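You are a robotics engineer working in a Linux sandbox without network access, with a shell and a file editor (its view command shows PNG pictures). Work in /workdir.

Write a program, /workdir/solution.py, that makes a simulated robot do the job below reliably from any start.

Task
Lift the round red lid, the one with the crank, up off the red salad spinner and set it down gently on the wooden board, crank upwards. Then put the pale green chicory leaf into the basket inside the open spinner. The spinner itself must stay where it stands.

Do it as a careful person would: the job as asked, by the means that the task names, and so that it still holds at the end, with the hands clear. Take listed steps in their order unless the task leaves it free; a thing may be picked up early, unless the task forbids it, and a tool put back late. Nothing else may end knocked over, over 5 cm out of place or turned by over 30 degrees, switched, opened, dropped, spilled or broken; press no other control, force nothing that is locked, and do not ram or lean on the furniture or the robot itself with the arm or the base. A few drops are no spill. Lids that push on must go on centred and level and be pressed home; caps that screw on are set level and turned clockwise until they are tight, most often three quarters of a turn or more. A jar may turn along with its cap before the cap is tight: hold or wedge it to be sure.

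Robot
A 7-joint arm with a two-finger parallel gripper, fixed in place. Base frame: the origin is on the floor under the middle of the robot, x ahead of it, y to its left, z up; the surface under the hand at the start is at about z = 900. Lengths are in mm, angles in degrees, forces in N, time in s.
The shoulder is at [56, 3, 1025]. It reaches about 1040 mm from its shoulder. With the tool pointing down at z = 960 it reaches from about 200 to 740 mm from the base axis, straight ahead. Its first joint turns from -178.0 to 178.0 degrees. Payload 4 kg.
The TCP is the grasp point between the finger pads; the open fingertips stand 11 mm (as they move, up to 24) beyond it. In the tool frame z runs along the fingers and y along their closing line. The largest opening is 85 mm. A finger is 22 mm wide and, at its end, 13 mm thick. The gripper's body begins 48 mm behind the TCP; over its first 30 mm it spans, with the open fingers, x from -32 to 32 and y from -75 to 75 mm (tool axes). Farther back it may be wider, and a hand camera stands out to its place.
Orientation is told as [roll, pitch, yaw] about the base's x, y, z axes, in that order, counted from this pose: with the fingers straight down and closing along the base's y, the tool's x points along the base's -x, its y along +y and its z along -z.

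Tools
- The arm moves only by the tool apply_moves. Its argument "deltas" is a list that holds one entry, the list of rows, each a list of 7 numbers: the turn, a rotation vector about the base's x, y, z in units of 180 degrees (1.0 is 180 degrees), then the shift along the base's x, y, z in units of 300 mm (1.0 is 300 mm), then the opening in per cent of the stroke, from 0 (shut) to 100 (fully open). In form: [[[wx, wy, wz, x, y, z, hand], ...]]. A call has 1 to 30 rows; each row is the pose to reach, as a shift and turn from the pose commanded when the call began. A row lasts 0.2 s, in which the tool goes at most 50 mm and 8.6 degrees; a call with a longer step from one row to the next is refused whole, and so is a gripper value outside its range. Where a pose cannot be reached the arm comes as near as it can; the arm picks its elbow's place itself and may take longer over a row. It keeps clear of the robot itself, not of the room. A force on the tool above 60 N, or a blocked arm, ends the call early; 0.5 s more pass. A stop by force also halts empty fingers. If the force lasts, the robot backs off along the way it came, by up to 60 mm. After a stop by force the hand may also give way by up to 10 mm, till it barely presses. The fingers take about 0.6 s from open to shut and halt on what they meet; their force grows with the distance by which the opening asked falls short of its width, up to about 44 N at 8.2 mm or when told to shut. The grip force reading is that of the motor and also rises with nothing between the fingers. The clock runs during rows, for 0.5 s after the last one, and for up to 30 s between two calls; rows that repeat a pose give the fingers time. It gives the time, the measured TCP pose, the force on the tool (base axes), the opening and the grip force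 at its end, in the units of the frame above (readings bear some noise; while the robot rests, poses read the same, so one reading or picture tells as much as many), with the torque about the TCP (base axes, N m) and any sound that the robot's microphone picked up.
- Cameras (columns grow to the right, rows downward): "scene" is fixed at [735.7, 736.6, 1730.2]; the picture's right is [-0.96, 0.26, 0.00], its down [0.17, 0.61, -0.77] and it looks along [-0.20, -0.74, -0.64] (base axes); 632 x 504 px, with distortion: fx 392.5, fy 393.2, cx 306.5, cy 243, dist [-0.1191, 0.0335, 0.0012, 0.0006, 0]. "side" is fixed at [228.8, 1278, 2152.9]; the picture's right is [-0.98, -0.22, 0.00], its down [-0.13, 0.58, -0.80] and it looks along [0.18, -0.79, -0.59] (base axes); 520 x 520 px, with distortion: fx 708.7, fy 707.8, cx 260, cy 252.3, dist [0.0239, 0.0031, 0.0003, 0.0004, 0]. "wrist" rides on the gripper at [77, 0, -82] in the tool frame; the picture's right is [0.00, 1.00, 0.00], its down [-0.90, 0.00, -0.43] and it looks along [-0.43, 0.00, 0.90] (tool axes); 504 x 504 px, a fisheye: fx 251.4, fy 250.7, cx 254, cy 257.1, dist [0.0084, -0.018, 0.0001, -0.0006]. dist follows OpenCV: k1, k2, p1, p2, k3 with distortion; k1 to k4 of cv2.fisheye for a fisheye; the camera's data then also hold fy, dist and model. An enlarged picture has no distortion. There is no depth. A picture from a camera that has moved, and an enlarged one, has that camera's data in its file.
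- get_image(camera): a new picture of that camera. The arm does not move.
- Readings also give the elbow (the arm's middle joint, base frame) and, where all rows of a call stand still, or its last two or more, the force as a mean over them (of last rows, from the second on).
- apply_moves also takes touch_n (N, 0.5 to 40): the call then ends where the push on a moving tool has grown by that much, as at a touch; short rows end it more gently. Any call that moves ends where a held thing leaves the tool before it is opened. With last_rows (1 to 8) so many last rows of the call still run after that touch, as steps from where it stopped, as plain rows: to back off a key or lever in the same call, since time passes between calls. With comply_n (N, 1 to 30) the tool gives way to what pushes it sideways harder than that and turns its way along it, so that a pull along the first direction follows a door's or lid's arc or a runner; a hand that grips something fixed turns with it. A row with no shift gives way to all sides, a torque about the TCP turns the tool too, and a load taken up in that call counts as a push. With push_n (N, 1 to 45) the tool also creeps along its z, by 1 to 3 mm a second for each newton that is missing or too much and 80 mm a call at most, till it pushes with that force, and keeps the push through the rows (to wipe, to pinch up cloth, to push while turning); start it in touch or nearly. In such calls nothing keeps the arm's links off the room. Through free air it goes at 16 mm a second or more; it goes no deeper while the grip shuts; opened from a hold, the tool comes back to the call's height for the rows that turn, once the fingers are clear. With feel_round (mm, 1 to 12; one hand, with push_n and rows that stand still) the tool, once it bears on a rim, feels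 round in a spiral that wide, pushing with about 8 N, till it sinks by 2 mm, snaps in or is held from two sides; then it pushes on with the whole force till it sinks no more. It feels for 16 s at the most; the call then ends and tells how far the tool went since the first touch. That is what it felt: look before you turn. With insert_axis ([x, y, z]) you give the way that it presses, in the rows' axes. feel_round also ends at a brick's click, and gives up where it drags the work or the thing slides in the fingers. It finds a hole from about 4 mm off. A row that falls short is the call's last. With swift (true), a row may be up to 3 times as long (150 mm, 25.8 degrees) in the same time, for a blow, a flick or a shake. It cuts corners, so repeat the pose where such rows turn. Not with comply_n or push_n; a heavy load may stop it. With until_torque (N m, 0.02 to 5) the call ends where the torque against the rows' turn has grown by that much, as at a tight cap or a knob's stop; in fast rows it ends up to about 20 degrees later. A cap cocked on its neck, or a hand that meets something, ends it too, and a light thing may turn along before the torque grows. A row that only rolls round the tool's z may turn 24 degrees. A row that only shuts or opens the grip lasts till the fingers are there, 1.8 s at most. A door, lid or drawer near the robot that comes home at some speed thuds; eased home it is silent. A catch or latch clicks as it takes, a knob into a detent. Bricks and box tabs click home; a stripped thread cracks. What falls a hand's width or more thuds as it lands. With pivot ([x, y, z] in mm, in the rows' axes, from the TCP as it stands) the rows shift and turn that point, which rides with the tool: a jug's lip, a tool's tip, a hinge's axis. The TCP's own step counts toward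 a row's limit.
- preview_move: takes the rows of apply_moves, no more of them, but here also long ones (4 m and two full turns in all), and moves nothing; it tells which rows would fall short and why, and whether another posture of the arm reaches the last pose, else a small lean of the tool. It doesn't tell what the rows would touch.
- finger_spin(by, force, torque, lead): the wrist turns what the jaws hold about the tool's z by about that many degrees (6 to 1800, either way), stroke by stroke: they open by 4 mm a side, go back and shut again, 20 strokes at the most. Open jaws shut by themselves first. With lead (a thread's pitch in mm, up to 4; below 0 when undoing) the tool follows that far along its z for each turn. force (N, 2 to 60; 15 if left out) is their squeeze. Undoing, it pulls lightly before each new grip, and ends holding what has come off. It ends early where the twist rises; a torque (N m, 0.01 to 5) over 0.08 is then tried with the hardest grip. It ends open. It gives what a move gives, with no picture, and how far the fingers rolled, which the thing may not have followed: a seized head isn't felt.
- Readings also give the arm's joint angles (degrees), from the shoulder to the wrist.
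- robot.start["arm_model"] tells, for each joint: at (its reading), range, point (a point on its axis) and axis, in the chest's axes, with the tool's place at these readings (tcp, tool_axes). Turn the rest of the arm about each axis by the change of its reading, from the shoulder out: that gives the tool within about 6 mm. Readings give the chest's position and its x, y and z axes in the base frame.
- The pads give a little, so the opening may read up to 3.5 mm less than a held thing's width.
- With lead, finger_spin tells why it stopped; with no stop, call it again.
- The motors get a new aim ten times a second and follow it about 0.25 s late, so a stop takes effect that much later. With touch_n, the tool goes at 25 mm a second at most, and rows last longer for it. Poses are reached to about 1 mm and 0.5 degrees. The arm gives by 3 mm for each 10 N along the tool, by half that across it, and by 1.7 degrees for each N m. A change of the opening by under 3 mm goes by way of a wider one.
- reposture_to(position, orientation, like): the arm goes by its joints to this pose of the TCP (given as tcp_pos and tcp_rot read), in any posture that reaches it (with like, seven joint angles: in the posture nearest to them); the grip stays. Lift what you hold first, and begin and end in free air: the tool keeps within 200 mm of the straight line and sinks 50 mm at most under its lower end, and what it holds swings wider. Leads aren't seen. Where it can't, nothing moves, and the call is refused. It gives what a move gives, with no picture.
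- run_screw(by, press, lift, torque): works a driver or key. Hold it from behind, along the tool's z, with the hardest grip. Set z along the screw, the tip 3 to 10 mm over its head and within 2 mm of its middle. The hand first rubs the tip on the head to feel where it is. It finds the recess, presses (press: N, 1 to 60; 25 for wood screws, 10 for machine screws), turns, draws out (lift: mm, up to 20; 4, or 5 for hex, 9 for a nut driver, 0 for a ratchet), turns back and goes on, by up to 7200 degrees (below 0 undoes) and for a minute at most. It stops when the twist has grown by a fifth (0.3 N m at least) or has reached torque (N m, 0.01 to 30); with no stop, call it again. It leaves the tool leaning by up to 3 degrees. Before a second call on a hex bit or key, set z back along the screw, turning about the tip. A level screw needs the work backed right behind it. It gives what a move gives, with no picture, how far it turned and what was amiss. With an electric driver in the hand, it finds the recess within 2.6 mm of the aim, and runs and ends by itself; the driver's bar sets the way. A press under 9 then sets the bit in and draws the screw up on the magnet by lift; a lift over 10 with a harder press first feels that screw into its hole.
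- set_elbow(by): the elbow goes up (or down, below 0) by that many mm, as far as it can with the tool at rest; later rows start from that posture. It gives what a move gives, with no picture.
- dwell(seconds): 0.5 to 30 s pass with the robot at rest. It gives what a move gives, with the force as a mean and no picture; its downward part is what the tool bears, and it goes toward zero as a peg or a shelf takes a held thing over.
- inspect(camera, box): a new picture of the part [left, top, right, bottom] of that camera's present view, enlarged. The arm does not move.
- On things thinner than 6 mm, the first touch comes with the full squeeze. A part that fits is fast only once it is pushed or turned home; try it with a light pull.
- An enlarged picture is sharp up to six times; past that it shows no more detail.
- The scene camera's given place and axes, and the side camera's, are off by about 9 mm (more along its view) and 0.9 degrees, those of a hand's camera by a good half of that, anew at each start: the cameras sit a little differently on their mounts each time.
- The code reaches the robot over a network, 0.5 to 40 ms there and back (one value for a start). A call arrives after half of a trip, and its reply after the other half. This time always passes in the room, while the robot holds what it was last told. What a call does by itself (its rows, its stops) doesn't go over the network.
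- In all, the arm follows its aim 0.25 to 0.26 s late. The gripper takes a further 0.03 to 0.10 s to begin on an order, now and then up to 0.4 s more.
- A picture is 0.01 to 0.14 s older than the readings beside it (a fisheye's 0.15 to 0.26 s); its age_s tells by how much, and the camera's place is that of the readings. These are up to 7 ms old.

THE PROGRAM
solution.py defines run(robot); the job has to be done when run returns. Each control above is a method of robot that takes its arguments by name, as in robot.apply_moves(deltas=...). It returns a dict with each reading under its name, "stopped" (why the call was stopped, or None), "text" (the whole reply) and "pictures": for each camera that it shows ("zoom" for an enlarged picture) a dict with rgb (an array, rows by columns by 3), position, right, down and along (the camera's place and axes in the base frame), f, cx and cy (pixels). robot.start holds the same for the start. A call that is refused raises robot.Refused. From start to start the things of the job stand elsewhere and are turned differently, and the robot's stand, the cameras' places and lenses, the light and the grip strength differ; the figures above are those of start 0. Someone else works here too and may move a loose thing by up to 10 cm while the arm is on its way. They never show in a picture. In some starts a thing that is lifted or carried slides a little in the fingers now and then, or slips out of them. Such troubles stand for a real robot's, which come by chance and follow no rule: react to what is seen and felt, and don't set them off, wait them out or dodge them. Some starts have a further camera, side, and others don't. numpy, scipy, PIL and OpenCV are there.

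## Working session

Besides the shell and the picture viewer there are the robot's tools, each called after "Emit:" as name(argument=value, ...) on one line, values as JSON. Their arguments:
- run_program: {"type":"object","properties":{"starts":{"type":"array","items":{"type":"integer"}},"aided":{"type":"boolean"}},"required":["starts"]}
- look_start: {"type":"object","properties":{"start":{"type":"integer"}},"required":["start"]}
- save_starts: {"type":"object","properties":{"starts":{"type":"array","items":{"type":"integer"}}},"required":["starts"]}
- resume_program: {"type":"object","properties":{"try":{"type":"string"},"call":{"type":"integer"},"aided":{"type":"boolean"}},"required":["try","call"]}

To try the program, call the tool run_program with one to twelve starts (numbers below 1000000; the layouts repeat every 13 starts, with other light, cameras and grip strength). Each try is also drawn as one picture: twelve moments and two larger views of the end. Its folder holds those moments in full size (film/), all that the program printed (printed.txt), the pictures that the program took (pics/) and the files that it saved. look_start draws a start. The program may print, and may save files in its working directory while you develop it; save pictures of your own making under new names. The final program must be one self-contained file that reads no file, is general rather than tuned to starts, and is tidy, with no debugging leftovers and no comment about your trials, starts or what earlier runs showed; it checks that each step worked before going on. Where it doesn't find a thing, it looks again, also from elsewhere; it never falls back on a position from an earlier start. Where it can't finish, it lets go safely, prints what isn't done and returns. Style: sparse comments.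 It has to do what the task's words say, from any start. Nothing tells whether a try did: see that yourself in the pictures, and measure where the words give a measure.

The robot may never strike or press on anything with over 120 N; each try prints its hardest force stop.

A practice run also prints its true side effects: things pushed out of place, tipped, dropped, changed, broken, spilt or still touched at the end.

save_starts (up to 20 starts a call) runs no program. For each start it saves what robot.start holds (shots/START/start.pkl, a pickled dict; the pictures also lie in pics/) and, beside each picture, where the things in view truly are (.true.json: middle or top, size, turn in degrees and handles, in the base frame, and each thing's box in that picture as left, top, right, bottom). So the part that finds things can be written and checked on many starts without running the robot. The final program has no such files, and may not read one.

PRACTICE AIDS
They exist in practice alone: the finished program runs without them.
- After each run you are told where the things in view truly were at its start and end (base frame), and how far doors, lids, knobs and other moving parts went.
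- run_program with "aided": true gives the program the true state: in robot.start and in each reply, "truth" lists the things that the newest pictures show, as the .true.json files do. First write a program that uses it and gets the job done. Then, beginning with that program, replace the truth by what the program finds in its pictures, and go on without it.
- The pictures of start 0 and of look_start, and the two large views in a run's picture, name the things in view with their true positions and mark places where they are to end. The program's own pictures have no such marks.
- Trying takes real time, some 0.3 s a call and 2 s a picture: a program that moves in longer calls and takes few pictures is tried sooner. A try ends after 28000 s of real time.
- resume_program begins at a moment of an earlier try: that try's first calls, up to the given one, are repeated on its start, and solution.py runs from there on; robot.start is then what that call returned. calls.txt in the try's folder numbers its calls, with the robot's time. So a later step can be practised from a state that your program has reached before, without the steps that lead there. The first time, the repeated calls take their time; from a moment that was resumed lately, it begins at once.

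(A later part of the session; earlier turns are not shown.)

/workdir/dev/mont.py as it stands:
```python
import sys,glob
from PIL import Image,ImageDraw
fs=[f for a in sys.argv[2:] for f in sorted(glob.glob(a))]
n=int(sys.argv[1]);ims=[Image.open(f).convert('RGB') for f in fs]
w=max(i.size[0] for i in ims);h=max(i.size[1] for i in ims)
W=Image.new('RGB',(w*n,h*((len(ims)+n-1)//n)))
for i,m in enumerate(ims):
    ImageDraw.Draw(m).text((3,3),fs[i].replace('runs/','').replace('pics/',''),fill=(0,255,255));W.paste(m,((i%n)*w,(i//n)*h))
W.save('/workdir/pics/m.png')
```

Emit:
run_program(starts=[100,101,102,103,104,105,106,107,108,109,110,111])

```text
start 100: the program ran to its end; ended at 140 s after 73 calls; force stops 0; side effects: none; picture: runs/035_start100/film.png
truly, at the start (base frame, mm): spinner lid middle [740.0, -264.0, 1183.0], turned -141.0 degrees; board top [632.0, 201.0, 922.0], turned -135.0 degrees; chicory leaf middle [431.0, 63.0, 907.0], turned -135.0 degrees; flat slicer frame middle [343.0, -168.0, 917.0], turned -94.0 degrees; spiral slicer frame middle [499.0, -164.0, 980.0], turned -90.0 degrees; slicer crank middle [494.0, -234.0, 1004.0], turned to 0.0 degrees (shut 0.0, open 360.0); slicer carriage middle [494.0, -235.0, 951.0], slid to 0.0 (shut 0.0, open 95.0); left stacking bar middle [214.0, -319.0, 988.0], turned to -0.0 degrees (shut 0.0, open 175.0); black tamper middle [162.0, -311.0, 1055.0], turned -135.0 degrees; narrow plating ring middle [132.0, -255.0, 929.0], turned -135.0 degrees; shallow pull-out bin middle [444.0, -41.0, 748.0], slid to 0.0 (shut 0.0, open 220.0); wooden board middle [632.0, 201.0, 911.0], turned -135.0 degrees; deep pull-out bin middle [534.0, 48.0, 736.0], slid to 0.0 (shut 0.0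, open 220.0); red nozzle case middle [149.0, -357.0, 943.0], turned -135.0 degrees; steel pudding mould middle [81.0, -296.0, 935.0], turned -135.0 degrees; piping nozzle middle [81.0, -296.0, 929.0], turned -135.0 degrees
truly, at the end (base frame, mm): spinner lid middle [631.0, 223.0, 965.0], turned -95.0 degrees; board top [632.0, 201.0, 922.0], turned -135.0 degrees; chicory leaf middle [712.0, -266.0, 931.0], turned 167.0 degrees; slicer crank middle [494.0, -234.0, 1004.0], turned to 0.0 degrees (shut 0.0, open 360.0); spiral slicer frame middle [499.0, -164.0, 980.0], turned -90.0 degrees; slicer carriage middle [494.0, -235.0, 951.0], slid to 0.0 (shut 0.0, open 95.0)
truly, parts that move: slicer crank turns from 0 (shut) to 360 (open) degrees: 0 at the start, 0 to 0 on the way, 0 at the end; slicer carriage slides from 0 (shut) to 95 (open) mm: 0 at the start, 0 to 0 on the way, 0 at the end; left stacking bar turns from 0 (shut) to 175 (open) degrees: -0 at the start, -0 to -0 on the way, -0 at the end; shallow pull-out bin slides from 0 (shut) to 220 (open) mm: 0 at the start, 0 to 0 on the way, 0 at the end; deep pull-out bin slides from 0 (shut) to 220 (open) mm: 0 at the start, 0 to 0 on the way, 0 at the end; spinner crank turns from 0 (shut) to 360 (open) degrees: -0 at the start, -0 to 3 on the way, 3 at the end; mill crank turns from 0 (shut) to 360 (open) degrees: -0 at the start, -0 to -0 on the way, -0 at the end; short tweezers leg turns from 0 (shut) to 6 (open) degrees: -0 at the start, -0 to -0 on the way, -0 at the end
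Done.

start 101: the program ran to its end; ended at 143 s after 72 calls; force stops 0; side effects: none; picture: runs/035_start101/film.png
truly, at the start (base frame, mm): spinner lid middle [705.0, -299.0, 1183.0], turned -141.0 degrees; board top [597.0, 166.0, 922.0], turned -135.0 degrees; chicory leaf middle [395.0, 28.0, 907.0], turned -135.0 degrees; spiral slicer frame middle [463.0, -200.0, 980.0], turned -90.0 degrees; slicer crank middle [458.0, -269.0, 1004.0], turned to 0.0 degrees (shut 0.0, open 360.0); slicer carriage middle [458.0, -271.0, 951.0], slid to 0.0 (shut 0.0, open 95.0); flat slicer frame middle [307.0, -204.0, 917.0], turned -94.0 degrees; handled box grater middle [785.0, -117.0, 1003.0], turned 153.0 degrees; salad spinner middle [706.0, -298.0, 1031.0], turned -135.0 degrees; wooden board middle [597.0, 166.0, 911.0], turned -135.0 degrees; worn spatula middle [830.0, -105.0, 995.0], turned -28.0 degrees; spinner crank middle [799.0, -269.0, 1263.0], turned to -0.0 degrees (shut 0.0, open 360.0); black scoop middle [798.0, -56.0, 980.0], turned -24.0 degrees; shallow pull-out bin middle [409.0, -76.0, 748.0], slid to 0.0 (shut 0.0, open 220.0); deep pull-out bin middle [498.0, 12.0, 736.0], slid to 0.0 (shut 0.0, open 220.0); cream spatula middle [863.0, -115.0, 961.0], turned -26.0 degrees
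truly, at the end (base frame, mm): spinner lid middle [599.0, 186.0, 965.0], turned -103.0 degrees; board top [597.0, 166.0, 922.0], turned -135.0 degrees; chicory leaf middle [693.0, -281.0, 931.0], turned 161.0 degrees; slicer crank middle [458.0, -269.0, 1004.0], turned to 0.0 degrees (shut 0.0, open 360.0); spinner crank middle [655.0, 267.0, 1045.0], turned to 0.2 degrees (shut 0.0, open 360.0); spiral slicer frame middle [463.0, -200.0, 980.0], turned -90.0 degrees
truly, parts that move: slicer crank turns from 0 (shut) to 360 (open) degrees: 0 at the start, 0 to 0 on the way, 0 at the end; slicer carriage slides from 0 (shut) to 95 (open) mm: 0 at the start, 0 to 0 on the way, 0 at the end; spinner crank turns from 0 (shut) to 360 (open) degrees: -0 at the start, -0 to 0.2 on the way, 0.2 at the end; shallow pull-out bin slides from 0 (shut) to 220 (open) mm: 0 at the start, 0 to 0 on the way, 0 at the end; deep pull-out bin slides from 0 (shut) to 220 (open) mm: 0 at the start, 0 to 0 on the way, 0 at the end; mill crank turns from 0 (shut) to 360 (open) degrees: -0 at the start, -0 to -0 on the way, -0 at the end; short tweezers leg turns from 0 (shut) to 6 (open) degrees: -0 at the start, -0 to -0 on the way, -0 at the end; utensil drawer slides from 0 (shut) to 380 (open) mm: 0 at the start, 0 to 0 on the way, 0 at the end
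Done.

start 102: the program ran to its end; ended at 137 s after 71 calls; force stops 0; side effects: none; picture: runs/035_start102/film.png
truly, at the start (base frame, mm): spinner lid middle [740.0, -264.0, 1183.0], turned -141.0 degrees; board top [632.0, 201.0, 922.0], turned -135.0 degrees; chicory leaf middle [431.0, 63.0, 907.0], turned -135.0 degrees; flat slicer frame middle [343.0, -168.0, 917.0], turned -94.0 degrees; spiral slicer frame middle [499.0, -164.0, 980.0], turned -90.0 degrees; slicer crank middle [494.0, -234.0, 1004.0], turned to 0.0 degrees (shut 0.0, open 360.0); slicer carriage middle [494.0, -235.0, 951.0], slid to 0.0 (shut 0.0, open 95.0); left stacking bar middle [214.0, -319.0, 988.0], turned to -0.0 degrees (shut 0.0, open 175.0); black tamper middle [162.0, -311.0, 1055.0], turned -135.0 degrees; narrow plating ring middle [132.0, -255.0, 929.0], turned -135.0 degrees; shallow pull-out bin middle [444.0, -41.0, 748.0], slid to 0.0 (shut 0.0, open 220.0); wooden board middle [632.0, 201.0, 911.0], turned -135.0 degrees; deep pull-out bin middle [534.0, 48.0, 736.0], slid to 0.0 (shut 0.0, open 220.0); red nozzle case middle [149.0, -357.0, 943.0], turned -135.0 degrees; steel pudding mould middle [81.0, -296.0, 935.0], turned -135.0 degrees; piping nozzle middle [81.0, -296.0, 929.0], turned -135.0 degrees
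truly, at the end (base frame, mm): spinner lid middle [631.0, 219.0, 965.0], turned -101.0 degrees; board top [632.0, 201.0, 922.0], turned -135.0 degrees; chicory leaf middle [720.0, -267.0, 931.0], turned 156.0 degrees; slicer crank middle [494.0, -234.0, 1004.0], turned to 0.0 degrees (shut 0.0, open 360.0); spiral slicer frame middle [499.0, -164.0, 980.0], turned -90.0 degrees; slicer carriage middle [494.0, -235.0, 951.0], slid to 0.0 (shut 0.0, open 95.0)
truly, parts that move: slicer crank turns from 0 (shut) to 360 (open) degrees: 0 at the start, 0 to 0 on the way, 0 at the end; slicer carriage slides from 0 (shut) to 95 (open) mm: 0 at the start, 0 to 0 on the way, 0 at the end; left stacking bar turns from 0 (shut) to 175 (open) degrees: -0 at the start, -0 to -0 on the way, -0 at the end; shallow pull-out bin slides from 0 (shut) to 220 (open) mm: 0 at the start, 0 to 0 on the way, 0 at the end; deep pull-out bin slides from 0 (shut) to 220 (open) mm: 0 at the start, 0 to 0 on the way, 0 at the end; spinner crank turns from 0 (shut) to 360 (open) degrees: -0 at the start, -1 to 0.1 on the way, -0.8 at the end; mill crank turns from 0 (shut) to 360 (open) degrees: -0 at the start, -0 to -0 on the way, -0 at the end; short tweezers leg turns from 0 (shut) to 6 (open) degrees: -0 at the start, -0 to -0 on the way, -0 at the end
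Done.

start 103: the program ran to its end; ended at 143 s after 71 calls; force stops 0; side effects: none; picture: runs/035_start103/film.png
truly, at the start (base frame, mm): spinner lid middle [740.0, -264.0, 1183.0], turned -141.0 degrees; board top [632.0, 201.0, 922.0], turned -135.0 degrees; chicory leaf middle [431.0, 63.0, 907.0], turned -135.0 degrees; flat slicer frame middle [343.0, -168.0, 917.0], turned -94.0 degrees; spiral slicer frame middle [499.0, -164.0, 980.0], turned -90.0 degrees; slicer crank middle [494.0, -234.0, 1004.0], turned to 0.0 degrees (shut 0.0, open 360.0); slicer carriage middle [494.0, -235.0, 951.0], slid to 0.0 (shut 0.0, open 95.0); left stacking bar middle [214.0, -319.0, 988.0], turned to -0.0 degrees (shut 0.0, open 175.0); black tamper middle [162.0, -311.0, 1055.0], turned -135.0 degrees; narrow plating ring middle [132.0, -255.0, 929.0], turned -135.0 degrees; shallow pull-out bin middle [444.0, -41.0, 748.0], slid to 0.0 (shut 0.0, open 220.0); wooden board middle [632.0, 201.0, 911.0], turned -135.0 degrees; deep pull-out bin middle [534.0, 48.0, 736.0], slid to 0.0 (shut 0.0, open 220.0); red nozzle case middle [149.0, -357.0, 943.0], turned -135.0 degrees; steel pudding mould middle [81.0, -296.0, 935.0], turned -135.0 degrees; piping nozzle middle [81.0, -296.0, 929.0], turned -135.0 degrees
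truly, at the end (base frame, mm): spinner lid middle [635.0, 216.0, 965.0], turned -101.0 degrees; board top [632.0, 201.0, 922.0], turned -135.0 degrees; chicory leaf middle [753.0, -277.0, 931.0], turned -18.0 degrees; slicer crank middle [494.0, -234.0, 1004.0], turned to 0.0 degrees (shut 0.0, open 360.0); spiral slicer frame middle [499.0, -164.0, 980.0], turned -90.0 degrees; slicer carriage middle [494.0, -235.0, 951.0], slid to 0.0 (shut 0.0, open 95.0)
truly, parts that move: slicer crank turns from 0 (shut) to 360 (open) degrees: 0 at the start, 0 to 0 on the way, 0 at the end; slicer carriage slides from 0 (shut) to 95 (open) mm: 0 at the start, 0 to 0 on the way, 0 at the end; left stacking bar turns from 0 (shut) to 175 (open) degrees: -0 at the start, -0 to -0 on the way, -0 at the end; shallow pull-out bin slides from 0 (shut) to 220 (open) mm: 0 at the start, 0 to 0 on the way, 0 at the end; deep pull-out bin slides from 0 (shut) to 220 (open) mm: 0 at the start, 0 to 0 on the way, 0 at the end; spinner crank turns from 0 (shut) to 360 (open) degrees: -0 at the start, -0.6 to 0.1 on the way, -0.2 at the end; mill crank turns from 0 (shut) to 360 (open) degrees: -0 at the start, -0 to -0 on the way, -0 at the end; short tweezers leg turns from 0 (shut) to 6 (open) degrees: -0 at the start, -0 to -0 on the way, -0 at the end
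Done.

start 104: the program ran to its end; ended at 143 s after 71 calls; force stops 0; side effects: none; picture: runs/035_start104/film.png
truly, at the start (base frame, mm): spinner lid middle [776.0, -299.0, 1183.0], turned -141.0 degrees; board top [668.0, 166.0, 922.0], turned -135.0 degrees; chicory leaf middle [466.0, 28.0, 907.0], turned -135.0 degrees; flat slicer frame middle [378.0, -204.0, 917.0], turned -94.0 degrees; spiral slicer frame middle [534.0, -200.0, 980.0], turned -90.0 degrees; slicer crank middle [529.0, -269.0, 1004.0], turned to 0.0 degrees (shut 0.0, open 360.0); slicer carriage middle [529.0, -271.0, 951.0], slid to 0.0 (shut 0.0, open 95.0); left stacking bar middle [249.0, -354.0, 988.0], turned to -0.0 degrees (shut 0.0, open 175.0); black tamper middle [198.0, -346.0, 1055.0], turned -135.0 degrees; narrow plating ring middle [167.0, -290.0, 929.0], turned -135.0 degrees; shallow pull-out bin middle [480.0, -76.0, 748.0], slid to 0.0 (shut 0.0, open 220.0); wooden board middle [668.0, 166.0, 911.0], turned -135.0 degrees; steel pudding mould middle [116.0, -331.0, 935.0], turned -135.0 degrees; piping nozzle middle [116.0, -331.0, 929.0], turned -135.0 degrees; red nozzle case middle [184.0, -393.0, 943.0], turned -135.0 degrees; deep pull-out bin middle [569.0, 12.0, 736.0], slid to 0.0 (shut 0.0, open 220.0)
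truly, at the end (base frame, mm): spinner lid middle [670.0, 182.0, 965.0], turned -105.0 degrees; board top [668.0, 166.0, 922.0], turned -135.0 degrees; chicory leaf middle [771.0, -294.0, 931.0], turned 155.0 degrees; slicer crank middle [529.0, -269.0, 1004.0], turned to 0.0 degrees (shut 0.0, open 360.0); spiral slicer frame middle [534.0, -200.0, 980.0], turned -90.0 degrees
truly, parts that move: slicer crank turns from 0 (shut) to 360 (open) degrees: 0 at the start, 0 to 0 on the way, 0 at the end; slicer carriage slides from 0 (shut) to 95 (open) mm: 0 at the start, 0 to 0 on the way, 0 at the end; left stacking bar turns from 0 (shut) to 175 (open) degrees: -0 at the start, -0 to -0 on the way, -0 at the end; shallow pull-out bin slides from 0 (shut) to 220 (open) mm: 0 at the start, 0 to 0 on the way, 0 at the end; deep pull-out bin slides from 0 (shut) to 220 (open) mm: 0 at the start, 0 to 0 on the way, 0 at the end; spinner crank turns from 0 (shut) to 360 (open) degrees: -0 at the start, -0.1 to 0.1 on the way, 0.1 at the end; mill crank turns from 0 (shut) to 360 (open) degrees: -0 at the start, -0 to -0 on the way, -0 at the end; short tweezers leg turns from 0 (shut) to 6 (open) degrees: -0 at the start, -0 to -0 on the way, -0 at the end
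Done.

start 105: the program ran to its end; ended at 142 s after 71 calls; force stops 0; side effects: none; picture: runs/035_start105/film.png
truly, at the start (base frame, mm): spinner lid middle [705.0, -299.0, 1183.0], turned -141.0 degrees; board top [597.0, 166.0, 922.0], turned -135.0 degrees; chicory leaf middle [395.0, 28.0, 907.0], turned -135.0 degrees; spiral slicer frame middle [463.0, -200.0, 980.0], turned -90.0 degrees; slicer crank middle [458.0, -269.0, 1004.0], turned to 0.0 degrees (shut 0.0, open 360.0); slicer carriage middle [458.0, -271.0, 951.0], slid to 0.0 (shut 0.0, open 95.0); flat slicer frame middle [307.0, -204.0, 917.0], turned -94.0 degrees; handled box grater middle [785.0, -117.0, 1003.0], turned 153.0 degrees; salad spinner middle [706.0, -298.0, 1031.0], turned -135.0 degrees; wooden board middle [597.0, 166.0, 911.0], turned -135.0 degrees; worn spatula middle [830.0, -105.0, 995.0], turned -28.0 degrees; spinner crank middle [799.0, -269.0, 1263.0], turned to -0.0 degrees (shut 0.0, open 360.0); black scoop middle [798.0, -56.0, 980.0], turned -24.0 degrees; shallow pull-out bin middle [409.0, -76.0, 748.0], slid to 0.0 (shut 0.0, open 220.0); deep pull-out bin middle [498.0, 12.0, 736.0], slid to 0.0 (shut 0.0, open 220.0); cream spatula middle [863.0, -115.0, 961.0], turned -26.0 degrees
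truly, at the end (base frame, mm): spinner lid middle [596.0, 182.0, 965.0], turned -103.0 degrees; board top [597.0, 166.0, 922.0], turned -135.0 degrees; chicory leaf middle [710.0, -309.0, 931.0], turned -26.0 degrees; slicer crank middle [458.0, -269.0, 1004.0], turned to 0.0 degrees (shut 0.0, open 360.0); spinner crank middle [652.0, 263.0, 1045.0], turned to -0.6 degrees (shut 0.0, open 360.0); spiral slicer frame middle [463.0, -200.0, 980.0], turned -90.0 degrees
truly, parts that move: slicer crank turns from 0 (shut) to 360 (open) degrees: 0 at the start, 0 to 0 on the way, 0 at the end; slicer carriage slides from 0 (shut) to 95 (open) mm: 0 at the start, 0 to 0 on the way, 0 at the end; spinner crank turns from 0 (shut) to 360 (open) degrees: -0 at the start, -0.8 to 0.1 on the way, -0.6 at the end; shallow pull-out bin slides from 0 (shut) to 220 (open) mm: 0 at the start, 0 to 0 on the way, 0 at the end; deep pull-out bin slides from 0 (shut) to 220 (open) mm: 0 at the start, 0 to 0 on the way, 0 at the end; mill crank turns from 0 (shut) to 360 (open) degrees: -0 at the start, -0 to -0 on the way, -0 at the end; short tweezers leg turns from 0 (shut) to 6 (open) degrees: -0 at the start, -0 to -0 on the way, -0 at the end; utensil drawer slides from 0 (shut) to 380 (open) mm: 0 at the start, 0 to 0 on the way, 0 at the end
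Done.

start 106: the program ran to its end; ended at 145 s after 70 calls; force stops 0; side effects: none; picture: runs/035_start106/film.png
truly, at the start (base frame, mm): spinner lid middle [740.0, -264.0, 1183.0], turned -141.0 degrees; board top [632.0, 201.0, 922.0], turned -135.0 degrees; chicory leaf middle [431.0, 63.0, 907.0], turned -135.0 degrees; flat slicer frame middle [343.0, -168.0, 917.0], turned -94.0 degrees; spiral slicer frame middle [499.0, -164.0, 980.0], turned -90.0 degrees; slicer crank middle [494.0, -234.0, 1004.0], turned to 0.0 degrees (shut 0.0, open 360.0); slicer carriage middle [494.0, -235.0, 951.0], slid to 0.0 (shut 0.0, open 95.0); left stacking bar middle [214.0, -319.0, 988.0], turned to -0.0 degrees (shut 0.0, open 175.0); black tamper middle [162.0, -311.0, 1055.0], turned -135.0 degrees; narrow plating ring middle [132.0, -255.0, 929.0], turned -135.0 degrees; shallow pull-out bin middle [444.0, -41.0, 748.0], slid to 0.0 (shut 0.0, open 220.0); wooden board middle [632.0, 201.0, 911.0], turned -135.0 degrees; deep pull-out bin middle [534.0, 48.0, 736.0], slid to 0.0 (shut 0.0, open 220.0); red nozzle case middle [149.0, -357.0, 943.0], turned -135.0 degrees; steel pudding mould middle [81.0, -296.0, 935.0], turned -135.0 degrees; piping nozzle middle [81.0, -296.0, 929.0], turned -135.0 degrees
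truly, at the end (base frame, mm): spinner lid middle [632.0, 219.0, 965.0], turned -102.0 degrees; board top [632.0, 201.0, 922.0], turned -135.0 degrees; chicory leaf middle [744.0, -268.0, 931.0], turned -27.0 degrees; slicer crank middle [494.0, -234.0, 1004.0], turned to 0.0 degrees (shut 0.0, open 360.0); spiral slicer frame middle [499.0, -164.0, 980.0], turned -90.0 degrees; slicer carriage middle [494.0, -235.0, 951.0], slid to 0.0 (shut 0.0, open 95.0)
truly, parts that move: slicer crank turns from 0 (shut) to 360 (open) degrees: 0 at the start, 0 to 0 on the way, 0 at the end; slicer carriage slides from 0 (shut) to 95 (open) mm: 0 at the start, 0 to 0 on the way, 0 at the end; left stacking bar turns from 0 (shut) to 175 (open) degrees: -0 at the start, -0 to -0 on the way, -0 at the end; shallow pull-out bin slides from 0 (shut) to 220 (open) mm: 0 at the start, 0 to 0 on the way, 0 at the end; deep pull-out bin slides from 0 (shut) to 220 (open) mm: 0 at the start, 0 to 0 on the way, 0 at the end; spinner crank turns from 0 (shut) to 360 (open) degrees: -0 at the start, -0.2 to 0.1 on the way, -0.1 at the end; mill crank turns from 0 (shut) to 360 (open) degrees: -0 at the start, -0 to -0 on the way, -0 at the end; short tweezers leg turns from 0 (shut) to 6 (open) degrees: -0 at the start, -0 to -0 on the way, -0 at the end
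Done.

start 107: the program ran to its end; ended at 172 s after 88 calls; force stops 0; side effects: none; picture: runs/035_start107/film.png
truly, at the start (base frame, mm): spinner lid middle [776.0, -299.0, 1183.0], turned -141.0 degrees; board top [668.0, 166.0, 922.0], turned -135.0 degrees; chicory leaf middle [466.0, 28.0, 907.0], turned -135.0 degrees; flat slicer frame middle [378.0, -204.0, 917.0], turned -94.0 degrees; spiral slicer frame middle [534.0, -200.0, 980.0], turned -90.0 degrees; slicer crank middle [529.0, -269.0, 1004.0], turned to 0.0 degrees (shut 0.0, open 360.0); slicer carriage middle [529.0, -271.0, 951.0], slid to 0.0 (shut 0.0, open 95.0); left stacking bar middle [249.0, -354.0, 988.0], turned to -0.0 degrees (shut 0.0, open 175.0); black tamper middle [198.0, -346.0, 1055.0], turned -135.0 degrees; narrow plating ring middle [167.0, -290.0, 929.0], turned -135.0 degrees; shallow pull-out bin middle [480.0, -76.0, 748.0], slid to 0.0 (shut 0.0, open 220.0); wooden board middle [668.0, 166.0, 911.0], turned -135.0 degrees; steel pudding mould middle [116.0, -331.0, 935.0], turned -135.0 degrees; piping nozzle middle [116.0, -331.0, 929.0], turned -135.0 degrees; red nozzle case middle [184.0, -393.0, 943.0], turned -135.0 degrees; deep pull-out bin middle [569.0, 12.0, 736.0], slid to 0.0 (shut 0.0, open 220.0)
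truly, at the end (base frame, mm): spinner lid middle [672.0, 182.0, 965.0], turned -100.0 degrees; board top [668.0, 166.0, 922.0], turned -135.0 degrees; chicory leaf middle [794.0, -313.0, 931.0], turned -22.0 degrees; slicer crank middle [529.0, -269.0, 1004.0], turned to 0.0 degrees (shut 0.0, open 360.0); spiral slicer frame middle [534.0, -200.0, 980.0], turned -90.0 degrees
truly, parts that move: slicer crank turns from 0 (shut) to 360 (open) degrees: 0 at the start, 0 to 0 on the way, 0 at the end; slicer carriage slides from 0 (shut) to 95 (open) mm: 0 at the start, 0 to 0 on the way, 0 at the end; left stacking bar turns from 0 (shut) to 175 (open) degrees: -0 at the start, -0 to -0 on the way, -0 at the end; shallow pull-out bin slides from 0 (shut) to 220 (open) mm: 0 at the start, 0 to 0 on the way, 0 at the end; deep pull-out bin slides from 0 (shut) to 220 (open) mm: 0 at the start, 0 to 0 on the way, 0 at the end; spinner crank turns from 0 (shut) to 360 (open) degrees: -0 at the start, -1.6 to 0.1 on the way, -0.9 at the end; mill crank turns from 0 (shut) to 360 (open) degrees: -0 at the start, -0 to -0 on the way, -0 at the end; short tweezers leg turns from 0 (shut) to 6 (open) degrees: -0 at the start, -0 to -0 on the way, -0 at the end
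move_lid: the thing slipped out of the fingers
Done.

start 108: the program ran to its end; ended at 284 s after 135 calls; force stops 0; side effects: none; picture: runs/035_start108/film.png
truly, at the start (base frame, mm): spinner lid middle [705.0, -299.0, 1183.0], turned -141.0 degrees; board top [597.0, 166.0, 922.0], turned -135.0 degrees; chicory leaf middle [395.0, 28.0, 907.0], turned -135.0 degrees; spiral slicer frame middle [463.0, -200.0, 980.0], turned -90.0 degrees; slicer crank middle [458.0, -269.0, 1004.0], turned to 0.0 degrees (shut 0.0, open 360.0); slicer carriage middle [458.0, -271.0, 951.0], slid to 0.0 (shut 0.0, open 95.0); flat slicer frame middle [307.0, -204.0, 917.0], turned -94.0 degrees; handled box grater middle [785.0, -117.0, 1003.0], turned 153.0 degrees; salad spinner middle [706.0, -298.0, 1031.0], turned -135.0 degrees; wooden board middle [597.0, 166.0, 911.0], turned -135.0 degrees; worn spatula middle [830.0, -105.0, 995.0], turned -28.0 degrees; spinner crank middle [799.0, -269.0, 1263.0], turned to -0.0 degrees (shut 0.0, open 360.0); black scoop middle [798.0, -56.0, 980.0], turned -24.0 degrees; shallow pull-out bin middle [409.0, -76.0, 748.0], slid to 0.0 (shut 0.0, open 220.0); deep pull-out bin middle [498.0, 12.0, 736.0], slid to 0.0 (shut 0.0, open 220.0); cream spatula middle [863.0, -115.0, 961.0], turned -26.0 degrees
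truly, at the end (base frame, mm): spinner lid middle [598.0, 183.0, 965.0], turned -100.0 degrees; board top [597.0, 166.0, 922.0], turned -135.0 degrees; chicory leaf middle [690.0, -279.0, 931.0], turned 159.0 degrees; slicer crank middle [458.0, -269.0, 1004.0], turned to 0.0 degrees (shut 0.0, open 360.0); spinner crank middle [645.0, 270.0, 1045.0], turned to 3.2 degrees (shut 0.0, open 360.0); spiral slicer frame middle [463.0, -200.0, 980.0], turned -90.0 degrees
truly, parts that move: slicer crank turns from 0 (shut) to 360 (open) degrees: 0 at the start, 0 to 0 on the way, 0 at the end; slicer carriage slides from 0 (shut) to 95 (open) mm: 0 at the start, 0 to 0 on the way, 0 at the end; spinner crank turns from 0 (shut) to 360 (open) degrees: -0 at the start, -0 to 3.4 on the way, 3.2 at the end; shallow pull-out bin slides from 0 (shut) to 220 (open) mm: 0 at the start, 0 to 0 on the way, 0 at the end; deep pull-out bin slides from 0 (shut) to 220 (open) mm: 0 at the start, 0 to 0 on the way, 0 at the end; mill crank turns from 0 (shut) to 360 (open) degrees: -0 at the start, -0 to -0 on the way, -0 at the end; short tweezers leg turns from 0 (shut) to 6 (open) degrees: -0 at the start, -0 to -0 on the way, -0 at the end; utensil drawer slides from 0 (shut) to 380 (open) mm: 0 at the start, 0 to 0 on the way, 0 at the end
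move_leaf: the fingers have no good hold on the leaf
move_leaf: the fingers have no good hold on the leaf
Done.

start 109: the program ran to its end; ended at 141 s after 72 calls; force stops 0; side effects: none; picture: runs/035_start109/film.png
truly, at the start (base frame, mm): spinner lid middle [740.0, -264.0, 1183.0], turned -141.0 degrees; board top [632.0, 201.0, 922.0], turned -135.0 degrees; chicory leaf middle [431.0, 63.0, 907.0], turned -135.0 degrees; flat slicer frame middle [343.0, -168.0, 917.0], turned -94.0 degrees; spiral slicer frame middle [499.0, -164.0, 980.0], turned -90.0 degrees; slicer crank middle [494.0, -234.0, 1004.0], turned to 0.0 degrees (shut 0.0, open 360.0); slicer carriage middle [494.0, -235.0, 951.0], slid to 0.0 (shut 0.0, open 95.0); left stacking bar middle [214.0, -319.0, 988.0], turned to -0.0 degrees (shut 0.0, open 175.0); black tamper middle [162.0, -311.0, 1055.0], turned -135.0 degrees; narrow plating ring middle [132.0, -255.0, 929.0], turned -135.0 degrees; shallow pull-out bin middle [444.0, -41.0, 748.0], slid to 0.0 (shut 0.0, open 220.0); wooden board middle [632.0, 201.0, 911.0], turned -135.0 degrees; deep pull-out bin middle [534.0, 48.0, 736.0], slid to 0.0 (shut 0.0, open 220.0); red nozzle case middle [149.0, -357.0, 943.0], turned -135.0 degrees; steel pudding mould middle [81.0, -296.0, 935.0], turned -135.0 degrees; piping nozzle middle [81.0, -296.0, 929.0], turned -135.0 degrees
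truly, at the end (base frame, mm): spinner lid middle [633.0, 219.0, 965.0], turned -101.0 degrees; board top [632.0, 201.0, 922.0], turned -135.0 degrees; chicory leaf middle [726.0, -269.0, 931.0], turned 165.0 degrees; slicer crank middle [494.0, -234.0, 1004.0], turned to 0.0 degrees (shut 0.0, open 360.0); spiral slicer frame middle [499.0, -164.0, 980.0], turned -90.0 degrees; slicer carriage middle [494.0, -235.0, 951.0], slid to 0.0 (shut 0.0, open 95.0)
truly, parts that move: slicer crank turns from 0 (shut) to 360 (open) degrees: 0 at the start, 0 to 0 on the way, 0 at the end; slicer carriage slides from 0 (shut) to 95 (open) mm: 0 at the start, 0 to 0 on the way, 0 at the end; left stacking bar turns from 0 (shut) to 175 (open) degrees: -0 at the start, -0 to -0 on the way, -0 at the end; shallow pull-out bin slides from 0 (shut) to 220 (open) mm: 0 at the start, 0 to 0 on the way, 0 at the end; deep pull-out bin slides from 0 (shut) to 220 (open) mm: 0 at the start, 0 to 0 on the way, 0 at the end; spinner crank turns from 0 (shut) to 360 (open) degrees: -0 at the start, -0.1 to 0.4 on the way, 0.4 at the end; mill crank turns from 0 (shut) to 360 (open) degrees: -0 at the start, -0 to -0 on the way, -0 at the end; short tweezers leg turns from 0 (shut) to 6 (open) degrees: -0 at the start, -0 to -0 on the way, -0 at the end
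Done.

start 110: the program ran to its end; ended at 142 s after 72 calls; force stops 0; side effects: none; picture: runs/035_start110/film.png
truly, at the start (base frame, mm): spinner lid middle [705.0, -299.0, 1183.0], turned -141.0 degrees; board top [597.0, 166.0, 922.0], turned -135.0 degrees; chicory leaf middle [395.0, 28.0, 907.0], turned -135.0 degrees; spiral slicer frame middle [463.0, -200.0, 980.0], turned -90.0 degrees; slicer crank middle [458.0, -269.0, 1004.0], turned to 0.0 degrees (shut 0.0, open 360.0); slicer carriage middle [458.0, -271.0, 951.0], slid to 0.0 (shut 0.0, open 95.0); flat slicer frame middle [307.0, -204.0, 917.0], turned -94.0 degrees; handled box grater middle [785.0, -117.0, 1003.0], turned 153.0 degrees; salad spinner middle [706.0, -298.0, 1031.0], turned -135.0 degrees; wooden board middle [597.0, 166.0, 911.0], turned -135.0 degrees; worn spatula middle [830.0, -105.0, 995.0], turned -28.0 degrees; spinner crank middle [799.0, -269.0, 1263.0], turned to -0.0 degrees (shut 0.0, open 360.0); black scoop middle [798.0, -56.0, 980.0], turned -24.0 degrees; shallow pull-out bin middle [409.0, -76.0, 748.0], slid to 0.0 (shut 0.0, open 220.0); deep pull-out bin middle [498.0, 12.0, 736.0], slid to 0.0 (shut 0.0, open 220.0); cream spatula middle [863.0, -115.0, 961.0], turned -26.0 degrees
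truly, at the end (base frame, mm): spinner lid middle [599.0, 191.0, 965.0], turned -101.0 degrees; board top [597.0, 166.0, 922.0], turned -135.0 degrees; chicory leaf middle [710.0, -306.0, 931.0], turned -27.0 degrees; slicer crank middle [458.0, -269.0, 1004.0], turned to 0.0 degrees (shut 0.0, open 360.0); spinner crank middle [648.0, 277.0, 1045.0], turned to 3.0 degrees (shut 0.0, open 360.0); spiral slicer frame middle [463.0, -200.0, 980.0], turned -90.0 degrees
truly, parts that move: slicer crank turns from 0 (shut) to 360 (open) degrees: 0 at the start, 0 to 0 on the way, 0 at the end; slicer carriage slides from 0 (shut) to 95 (open) mm: 0 at the start, 0 to 0 on the way, 0 at the end; spinner crank turns from 0 (shut) to 360 (open) degrees: -0 at the start, -0.1 to 3 on the way, 3 at the end; shallow pull-out bin slides from 0 (shut) to 220 (open) mm: 0 at the start, 0 to 0 on the way, 0 at the end; deep pull-out bin slides from 0 (shut) to 220 (open) mm: 0 at the start, 0 to 0 on the way, 0 at the end; mill crank turns from 0 (shut) to 360 (open) degrees: -0 at the start, -0 to -0 on the way, -0 at the end; utensil drawer slides from 0 (shut) to 380 (open) mm: 0 at the start, 0 to 0 on the way, 0 at the end; long tweezers leg turns from 0 (shut) to 6 (open) degrees: -0 at the start, -0 to -0 on the way, -0 at the end
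Done.

start 111: the program ran to its end; ended at 144 s after 71 calls; force stops 0; side effects: none; picture: runs/035_start111/film.png
truly, at the start (base frame, mm): spinner lid middle [740.0, -264.0, 1183.0], turned -141.0 degrees; board top [632.0, 201.0, 922.0], turned -135.0 degrees; chicory leaf middle [431.0, 63.0, 907.0], turned -135.0 degrees; flat slicer frame middle [343.0, -168.0, 917.0], turned -94.0 degrees; spiral slicer frame middle [499.0, -164.0, 980.0], turned -90.0 degrees; slicer crank middle [494.0, -234.0, 1004.0], turned to 0.0 degrees (shut 0.0, open 360.0); slicer carriage middle [494.0, -235.0, 951.0], slid to 0.0 (shut 0.0, open 95.0); left stacking bar middle [214.0, -319.0, 988.0], turned to -0.0 degrees (shut 0.0, open 175.0); black tamper middle [162.0, -311.0, 1055.0], turned -135.0 degrees; narrow plating ring middle [132.0, -255.0, 929.0], turned -135.0 degrees; shallow pull-out bin middle [444.0, -41.0, 748.0], slid to 0.0 (shut 0.0, open 220.0); wooden board middle [632.0, 201.0, 911.0], turned -135.0 degrees; deep pull-out bin middle [534.0, 48.0, 736.0], slid to 0.0 (shut 0.0, open 220.0); red nozzle case middle [149.0, -357.0, 943.0], turned -135.0 degrees; steel pudding mould middle [81.0, -296.0, 935.0], turned -135.0 degrees; piping nozzle middle [81.0, -296.0, 929.0], turned -135.0 degrees
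truly, at the end (base frame, mm): spinner lid middle [634.0, 222.0, 965.0], turned -101.0 degrees; board top [632.0, 201.0, 922.0], turned -135.0 degrees; chicory leaf middle [749.0, -271.0, 931.0], turned -30.0 degrees; slicer crank middle [494.0, -234.0, 1004.0], turned to 0.0 degrees (shut 0.0, open 360.0); spiral slicer frame middle [499.0, -164.0, 980.0], turned -90.0 degrees; slicer carriage middle [494.0, -235.0, 951.0], slid to 0.0 (shut 0.0, open 95.0)
truly, parts that move: slicer crank turns from 0 (shut) to 360 (open) degrees: 0 at the start, 0 to 0 on the way, 0 at the end; slicer carriage slides from 0 (shut) to 95 (open) mm: 0 at the start, 0 to 0 on the way, 0 at the end; left stacking bar turns from 0 (shut) to 175 (open) degrees: -0 at the start, -0 to -0 on the way, -0 at the end; shallow pull-out bin slides from 0 (shut) to 220 (open) mm: 0 at the start, 0 to 0 on the way, 0 at the end; deep pull-out bin slides from 0 (shut) to 220 (open) mm: 0 at the start, 0 to 0 on the way, 0 at the end; spinner crank turns from 0 (shut) to 360 (open) degrees: -0 at the start, -0.6 to -0 on the way, -0.4 at the end; mill crank turns from 0 (shut) to 360 (open) degrees: -0 at the start, -0 to -0 on the way, -0 at the end; short tweezers leg turns from 0 (shut) to 6 (open) degrees: -0 at the start, -0 to -0 on the way, -0 at the end
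Done.
```

```bash
cd /workdir; python3 - <<'E'
import glob
from PIL import Image,ImageDraw
W=Image.new('RGB',(6*300,4*300))
for i,r in enumerate(sorted(glob.glob('runs/035_start*'))):
    w=Image.open(sorted(glob.glob(r+'/pics/*wrist.png'))[-1]).convert('RGB').resize((300,300))
    f=Image.open(r+'/film.png').convert('RGB').crop((100,600,500,1000)).resize((300,300))
    ImageDraw.Draw(f).text((3,3),r[9:],fill=(0,0,255))
    W.paste(f,((i%3)*600,(i//3)*300));W.paste(w,((i%3)*600+300,(i//3)*300))
W.save('pics/m.png')
E
ls runs/035_start108/pics/*wrist.png | tr '\n' ' '; sed -n 18,40p runs/035_start107/calls.txt
```

```text
runs/035_start108/pics/000_wrist.png runs/035_start108/pics/007_wrist.png runs/035_start108/pics/008_wrist.png runs/035_start108/pics/009_wrist.png runs/035_start108/pics/012_wrist.png runs/035_start108/pics/015_wrist.png runs/035_start108/pics/018_wrist.png runs/035_start108/pics/043_wrist.png runs/035_start108/pics/047_wrist.png runs/035_start108/pics/052_wrist.png runs/035_start108/pics/055_wrist.png runs/035_start108/pics/060_wrist.png runs/035_start108/pics/086_wrist.png runs/035_start108/pics/090_wrist.png runs/035_start108/pics/093_wrist.png runs/035_start108/pics/098_wrist.png runs/035_start108/pics/124_wrist.png runs/035_start108/pics/127_wrist.png runs/035_start108/pics/131_wrist.png runs/035_start108/pics/133_wrist.png runs/035_start108/pics/138_wrist.png runs/035_start108/pics/153_wrist.png runs/035_start108/pics/162_wrist.png 18 35.8 s apply_moves
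19 38.6 s apply_moves
20 38.6 s get_image
21 40.3 s apply_moves
22 42.8 s apply_moves
23 44.7 s apply_moves
24 45.7 s dwell
25 48.0 s apply_moves
26 49.1 s apply_moves
27 51.0 s apply_moves
28 52.8 s apply_moves
29 54.9 s apply_moves
30 54.9 s get_image
31 57.4 s apply_moves
32 60.1 s set_elbow
33 60.1 s get_image
34 61.9 s apply_moves
35 66.4 s apply_moves
36 69.2 s apply_moves
37 69.2 s get_image
38 70.8 s apply_moves
39 72.5 s apply_moves
40 77.5 s apply_moves
```

View /workdir/pics/m.png

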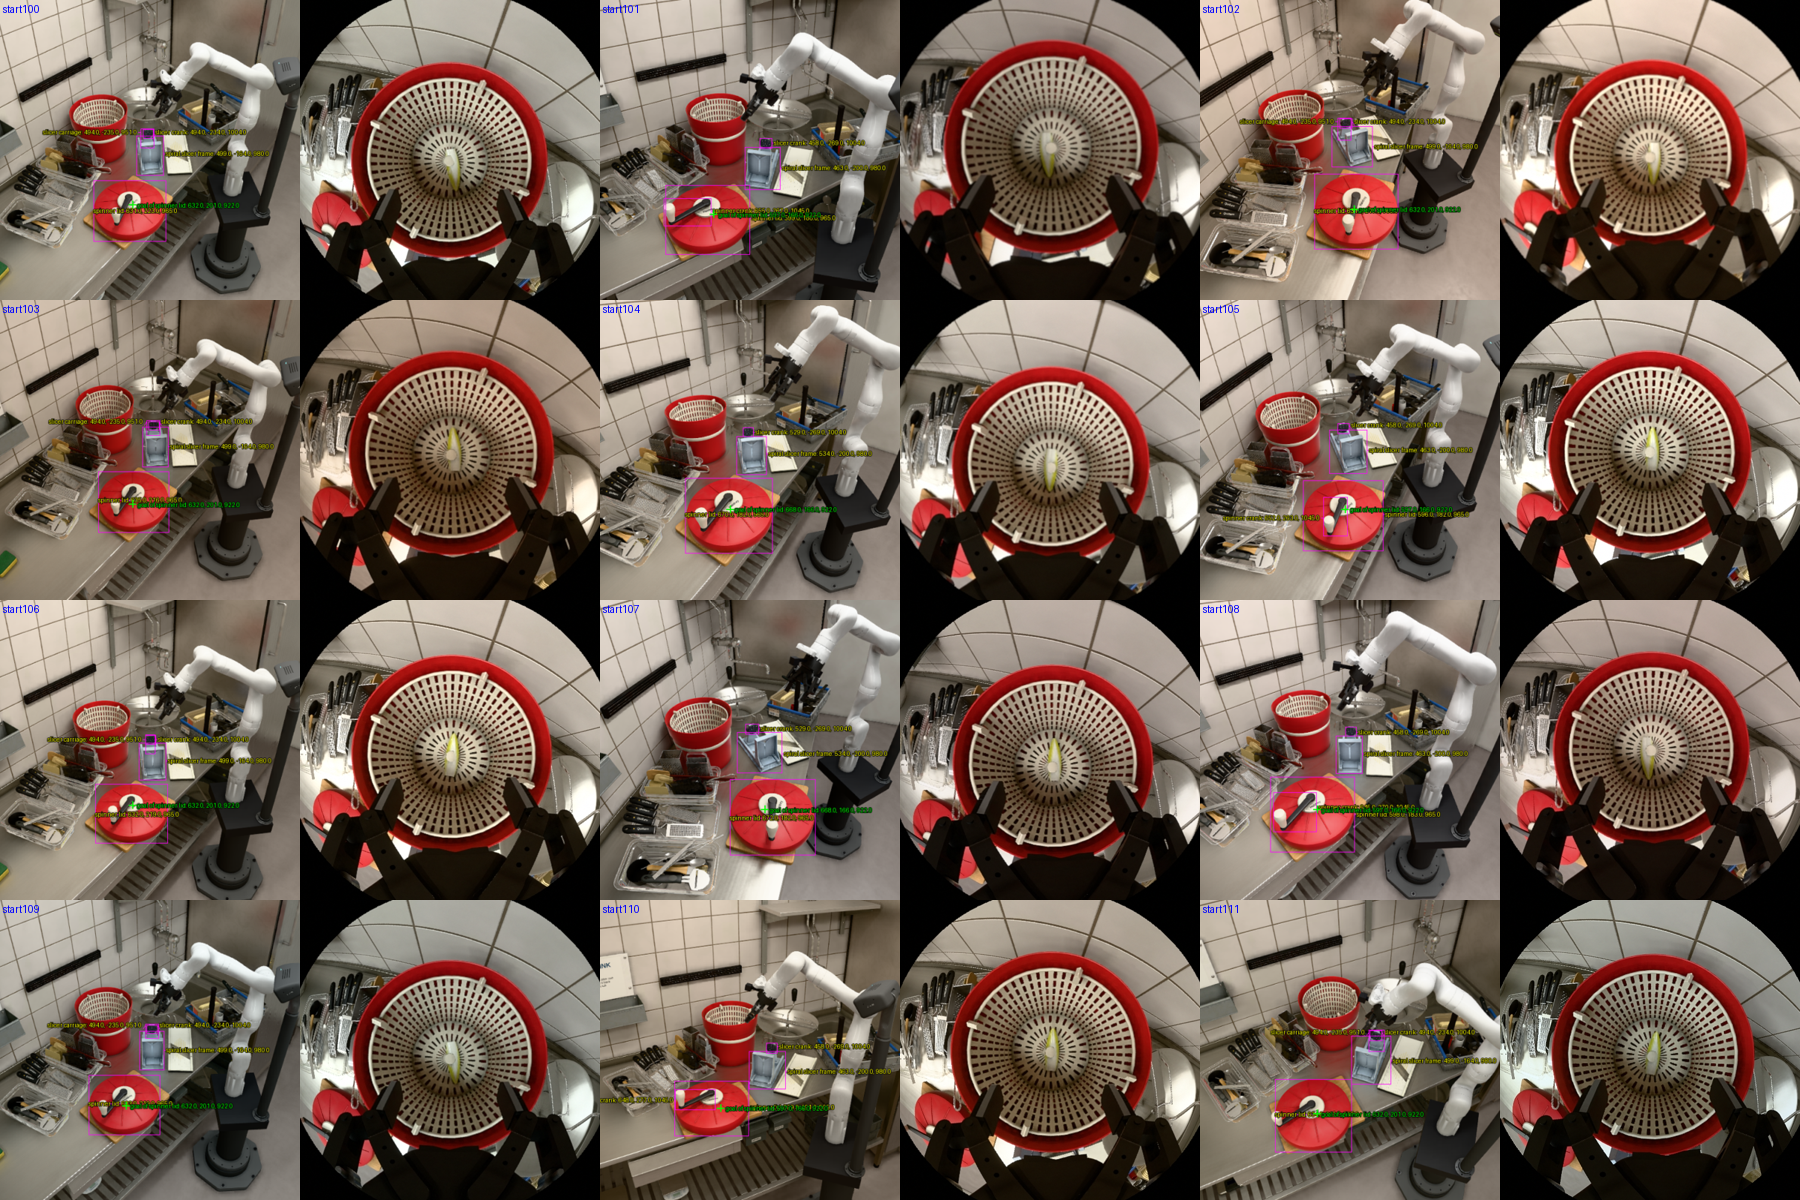

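View /workdir/runs/035_start107/film.png

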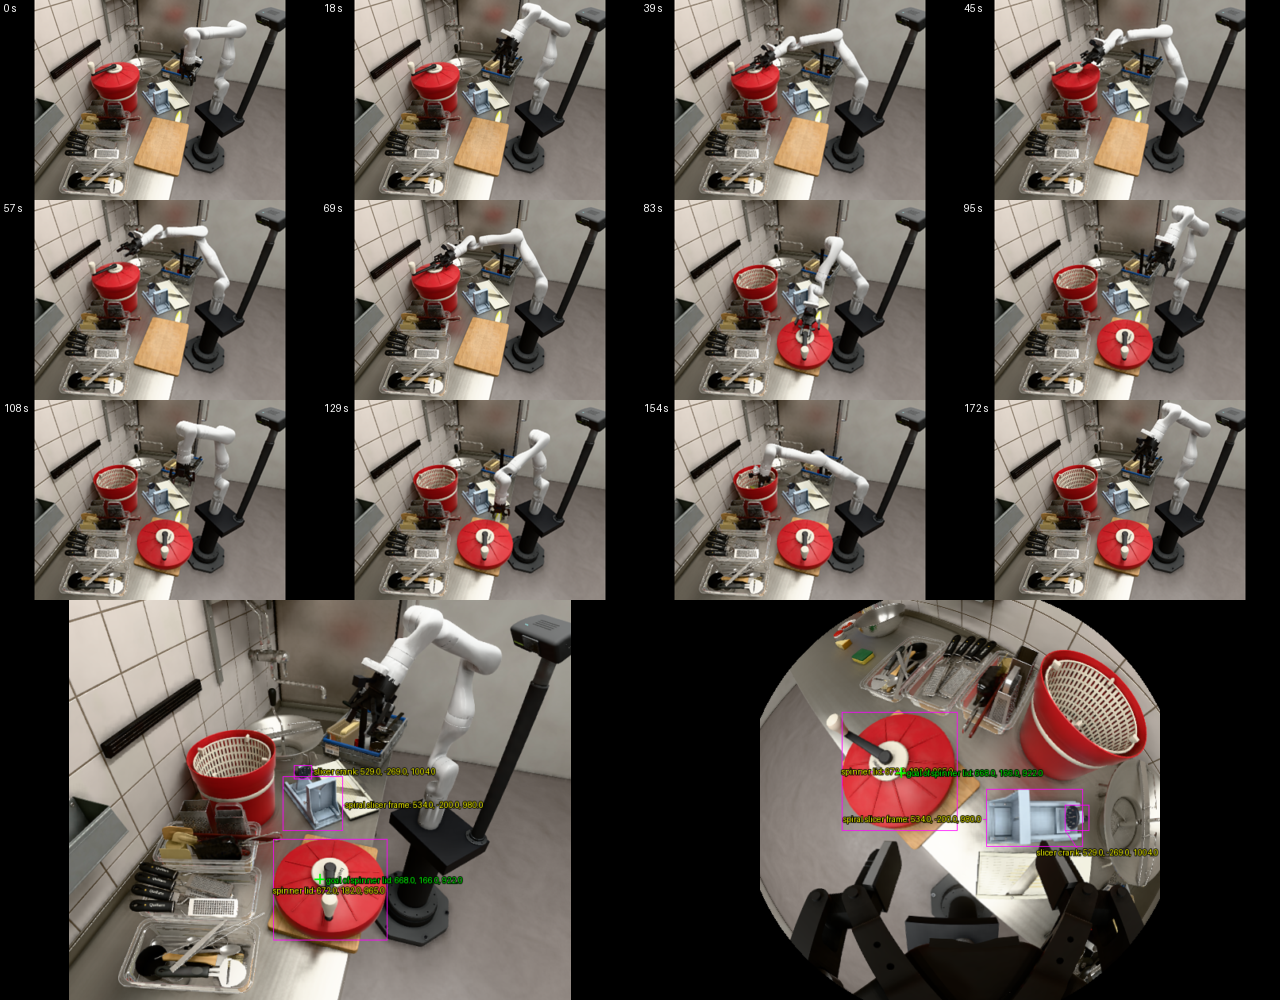

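```bash
cd /workdir; python3 dev/mont.py 4 runs/035_start108/pics/0{55,60,93,98}_wrist.png runs/035_start108/pics/1{24,33,38,53}_wrist.png; python3 -c "
from PIL import Image
i=Image.open('pics/m.png');i.resize((i.width*3//4,i.height*3//4)).save('pics/m.png')"; cmp solution.py dev/final_b.py && echo same
```

```text
same
```

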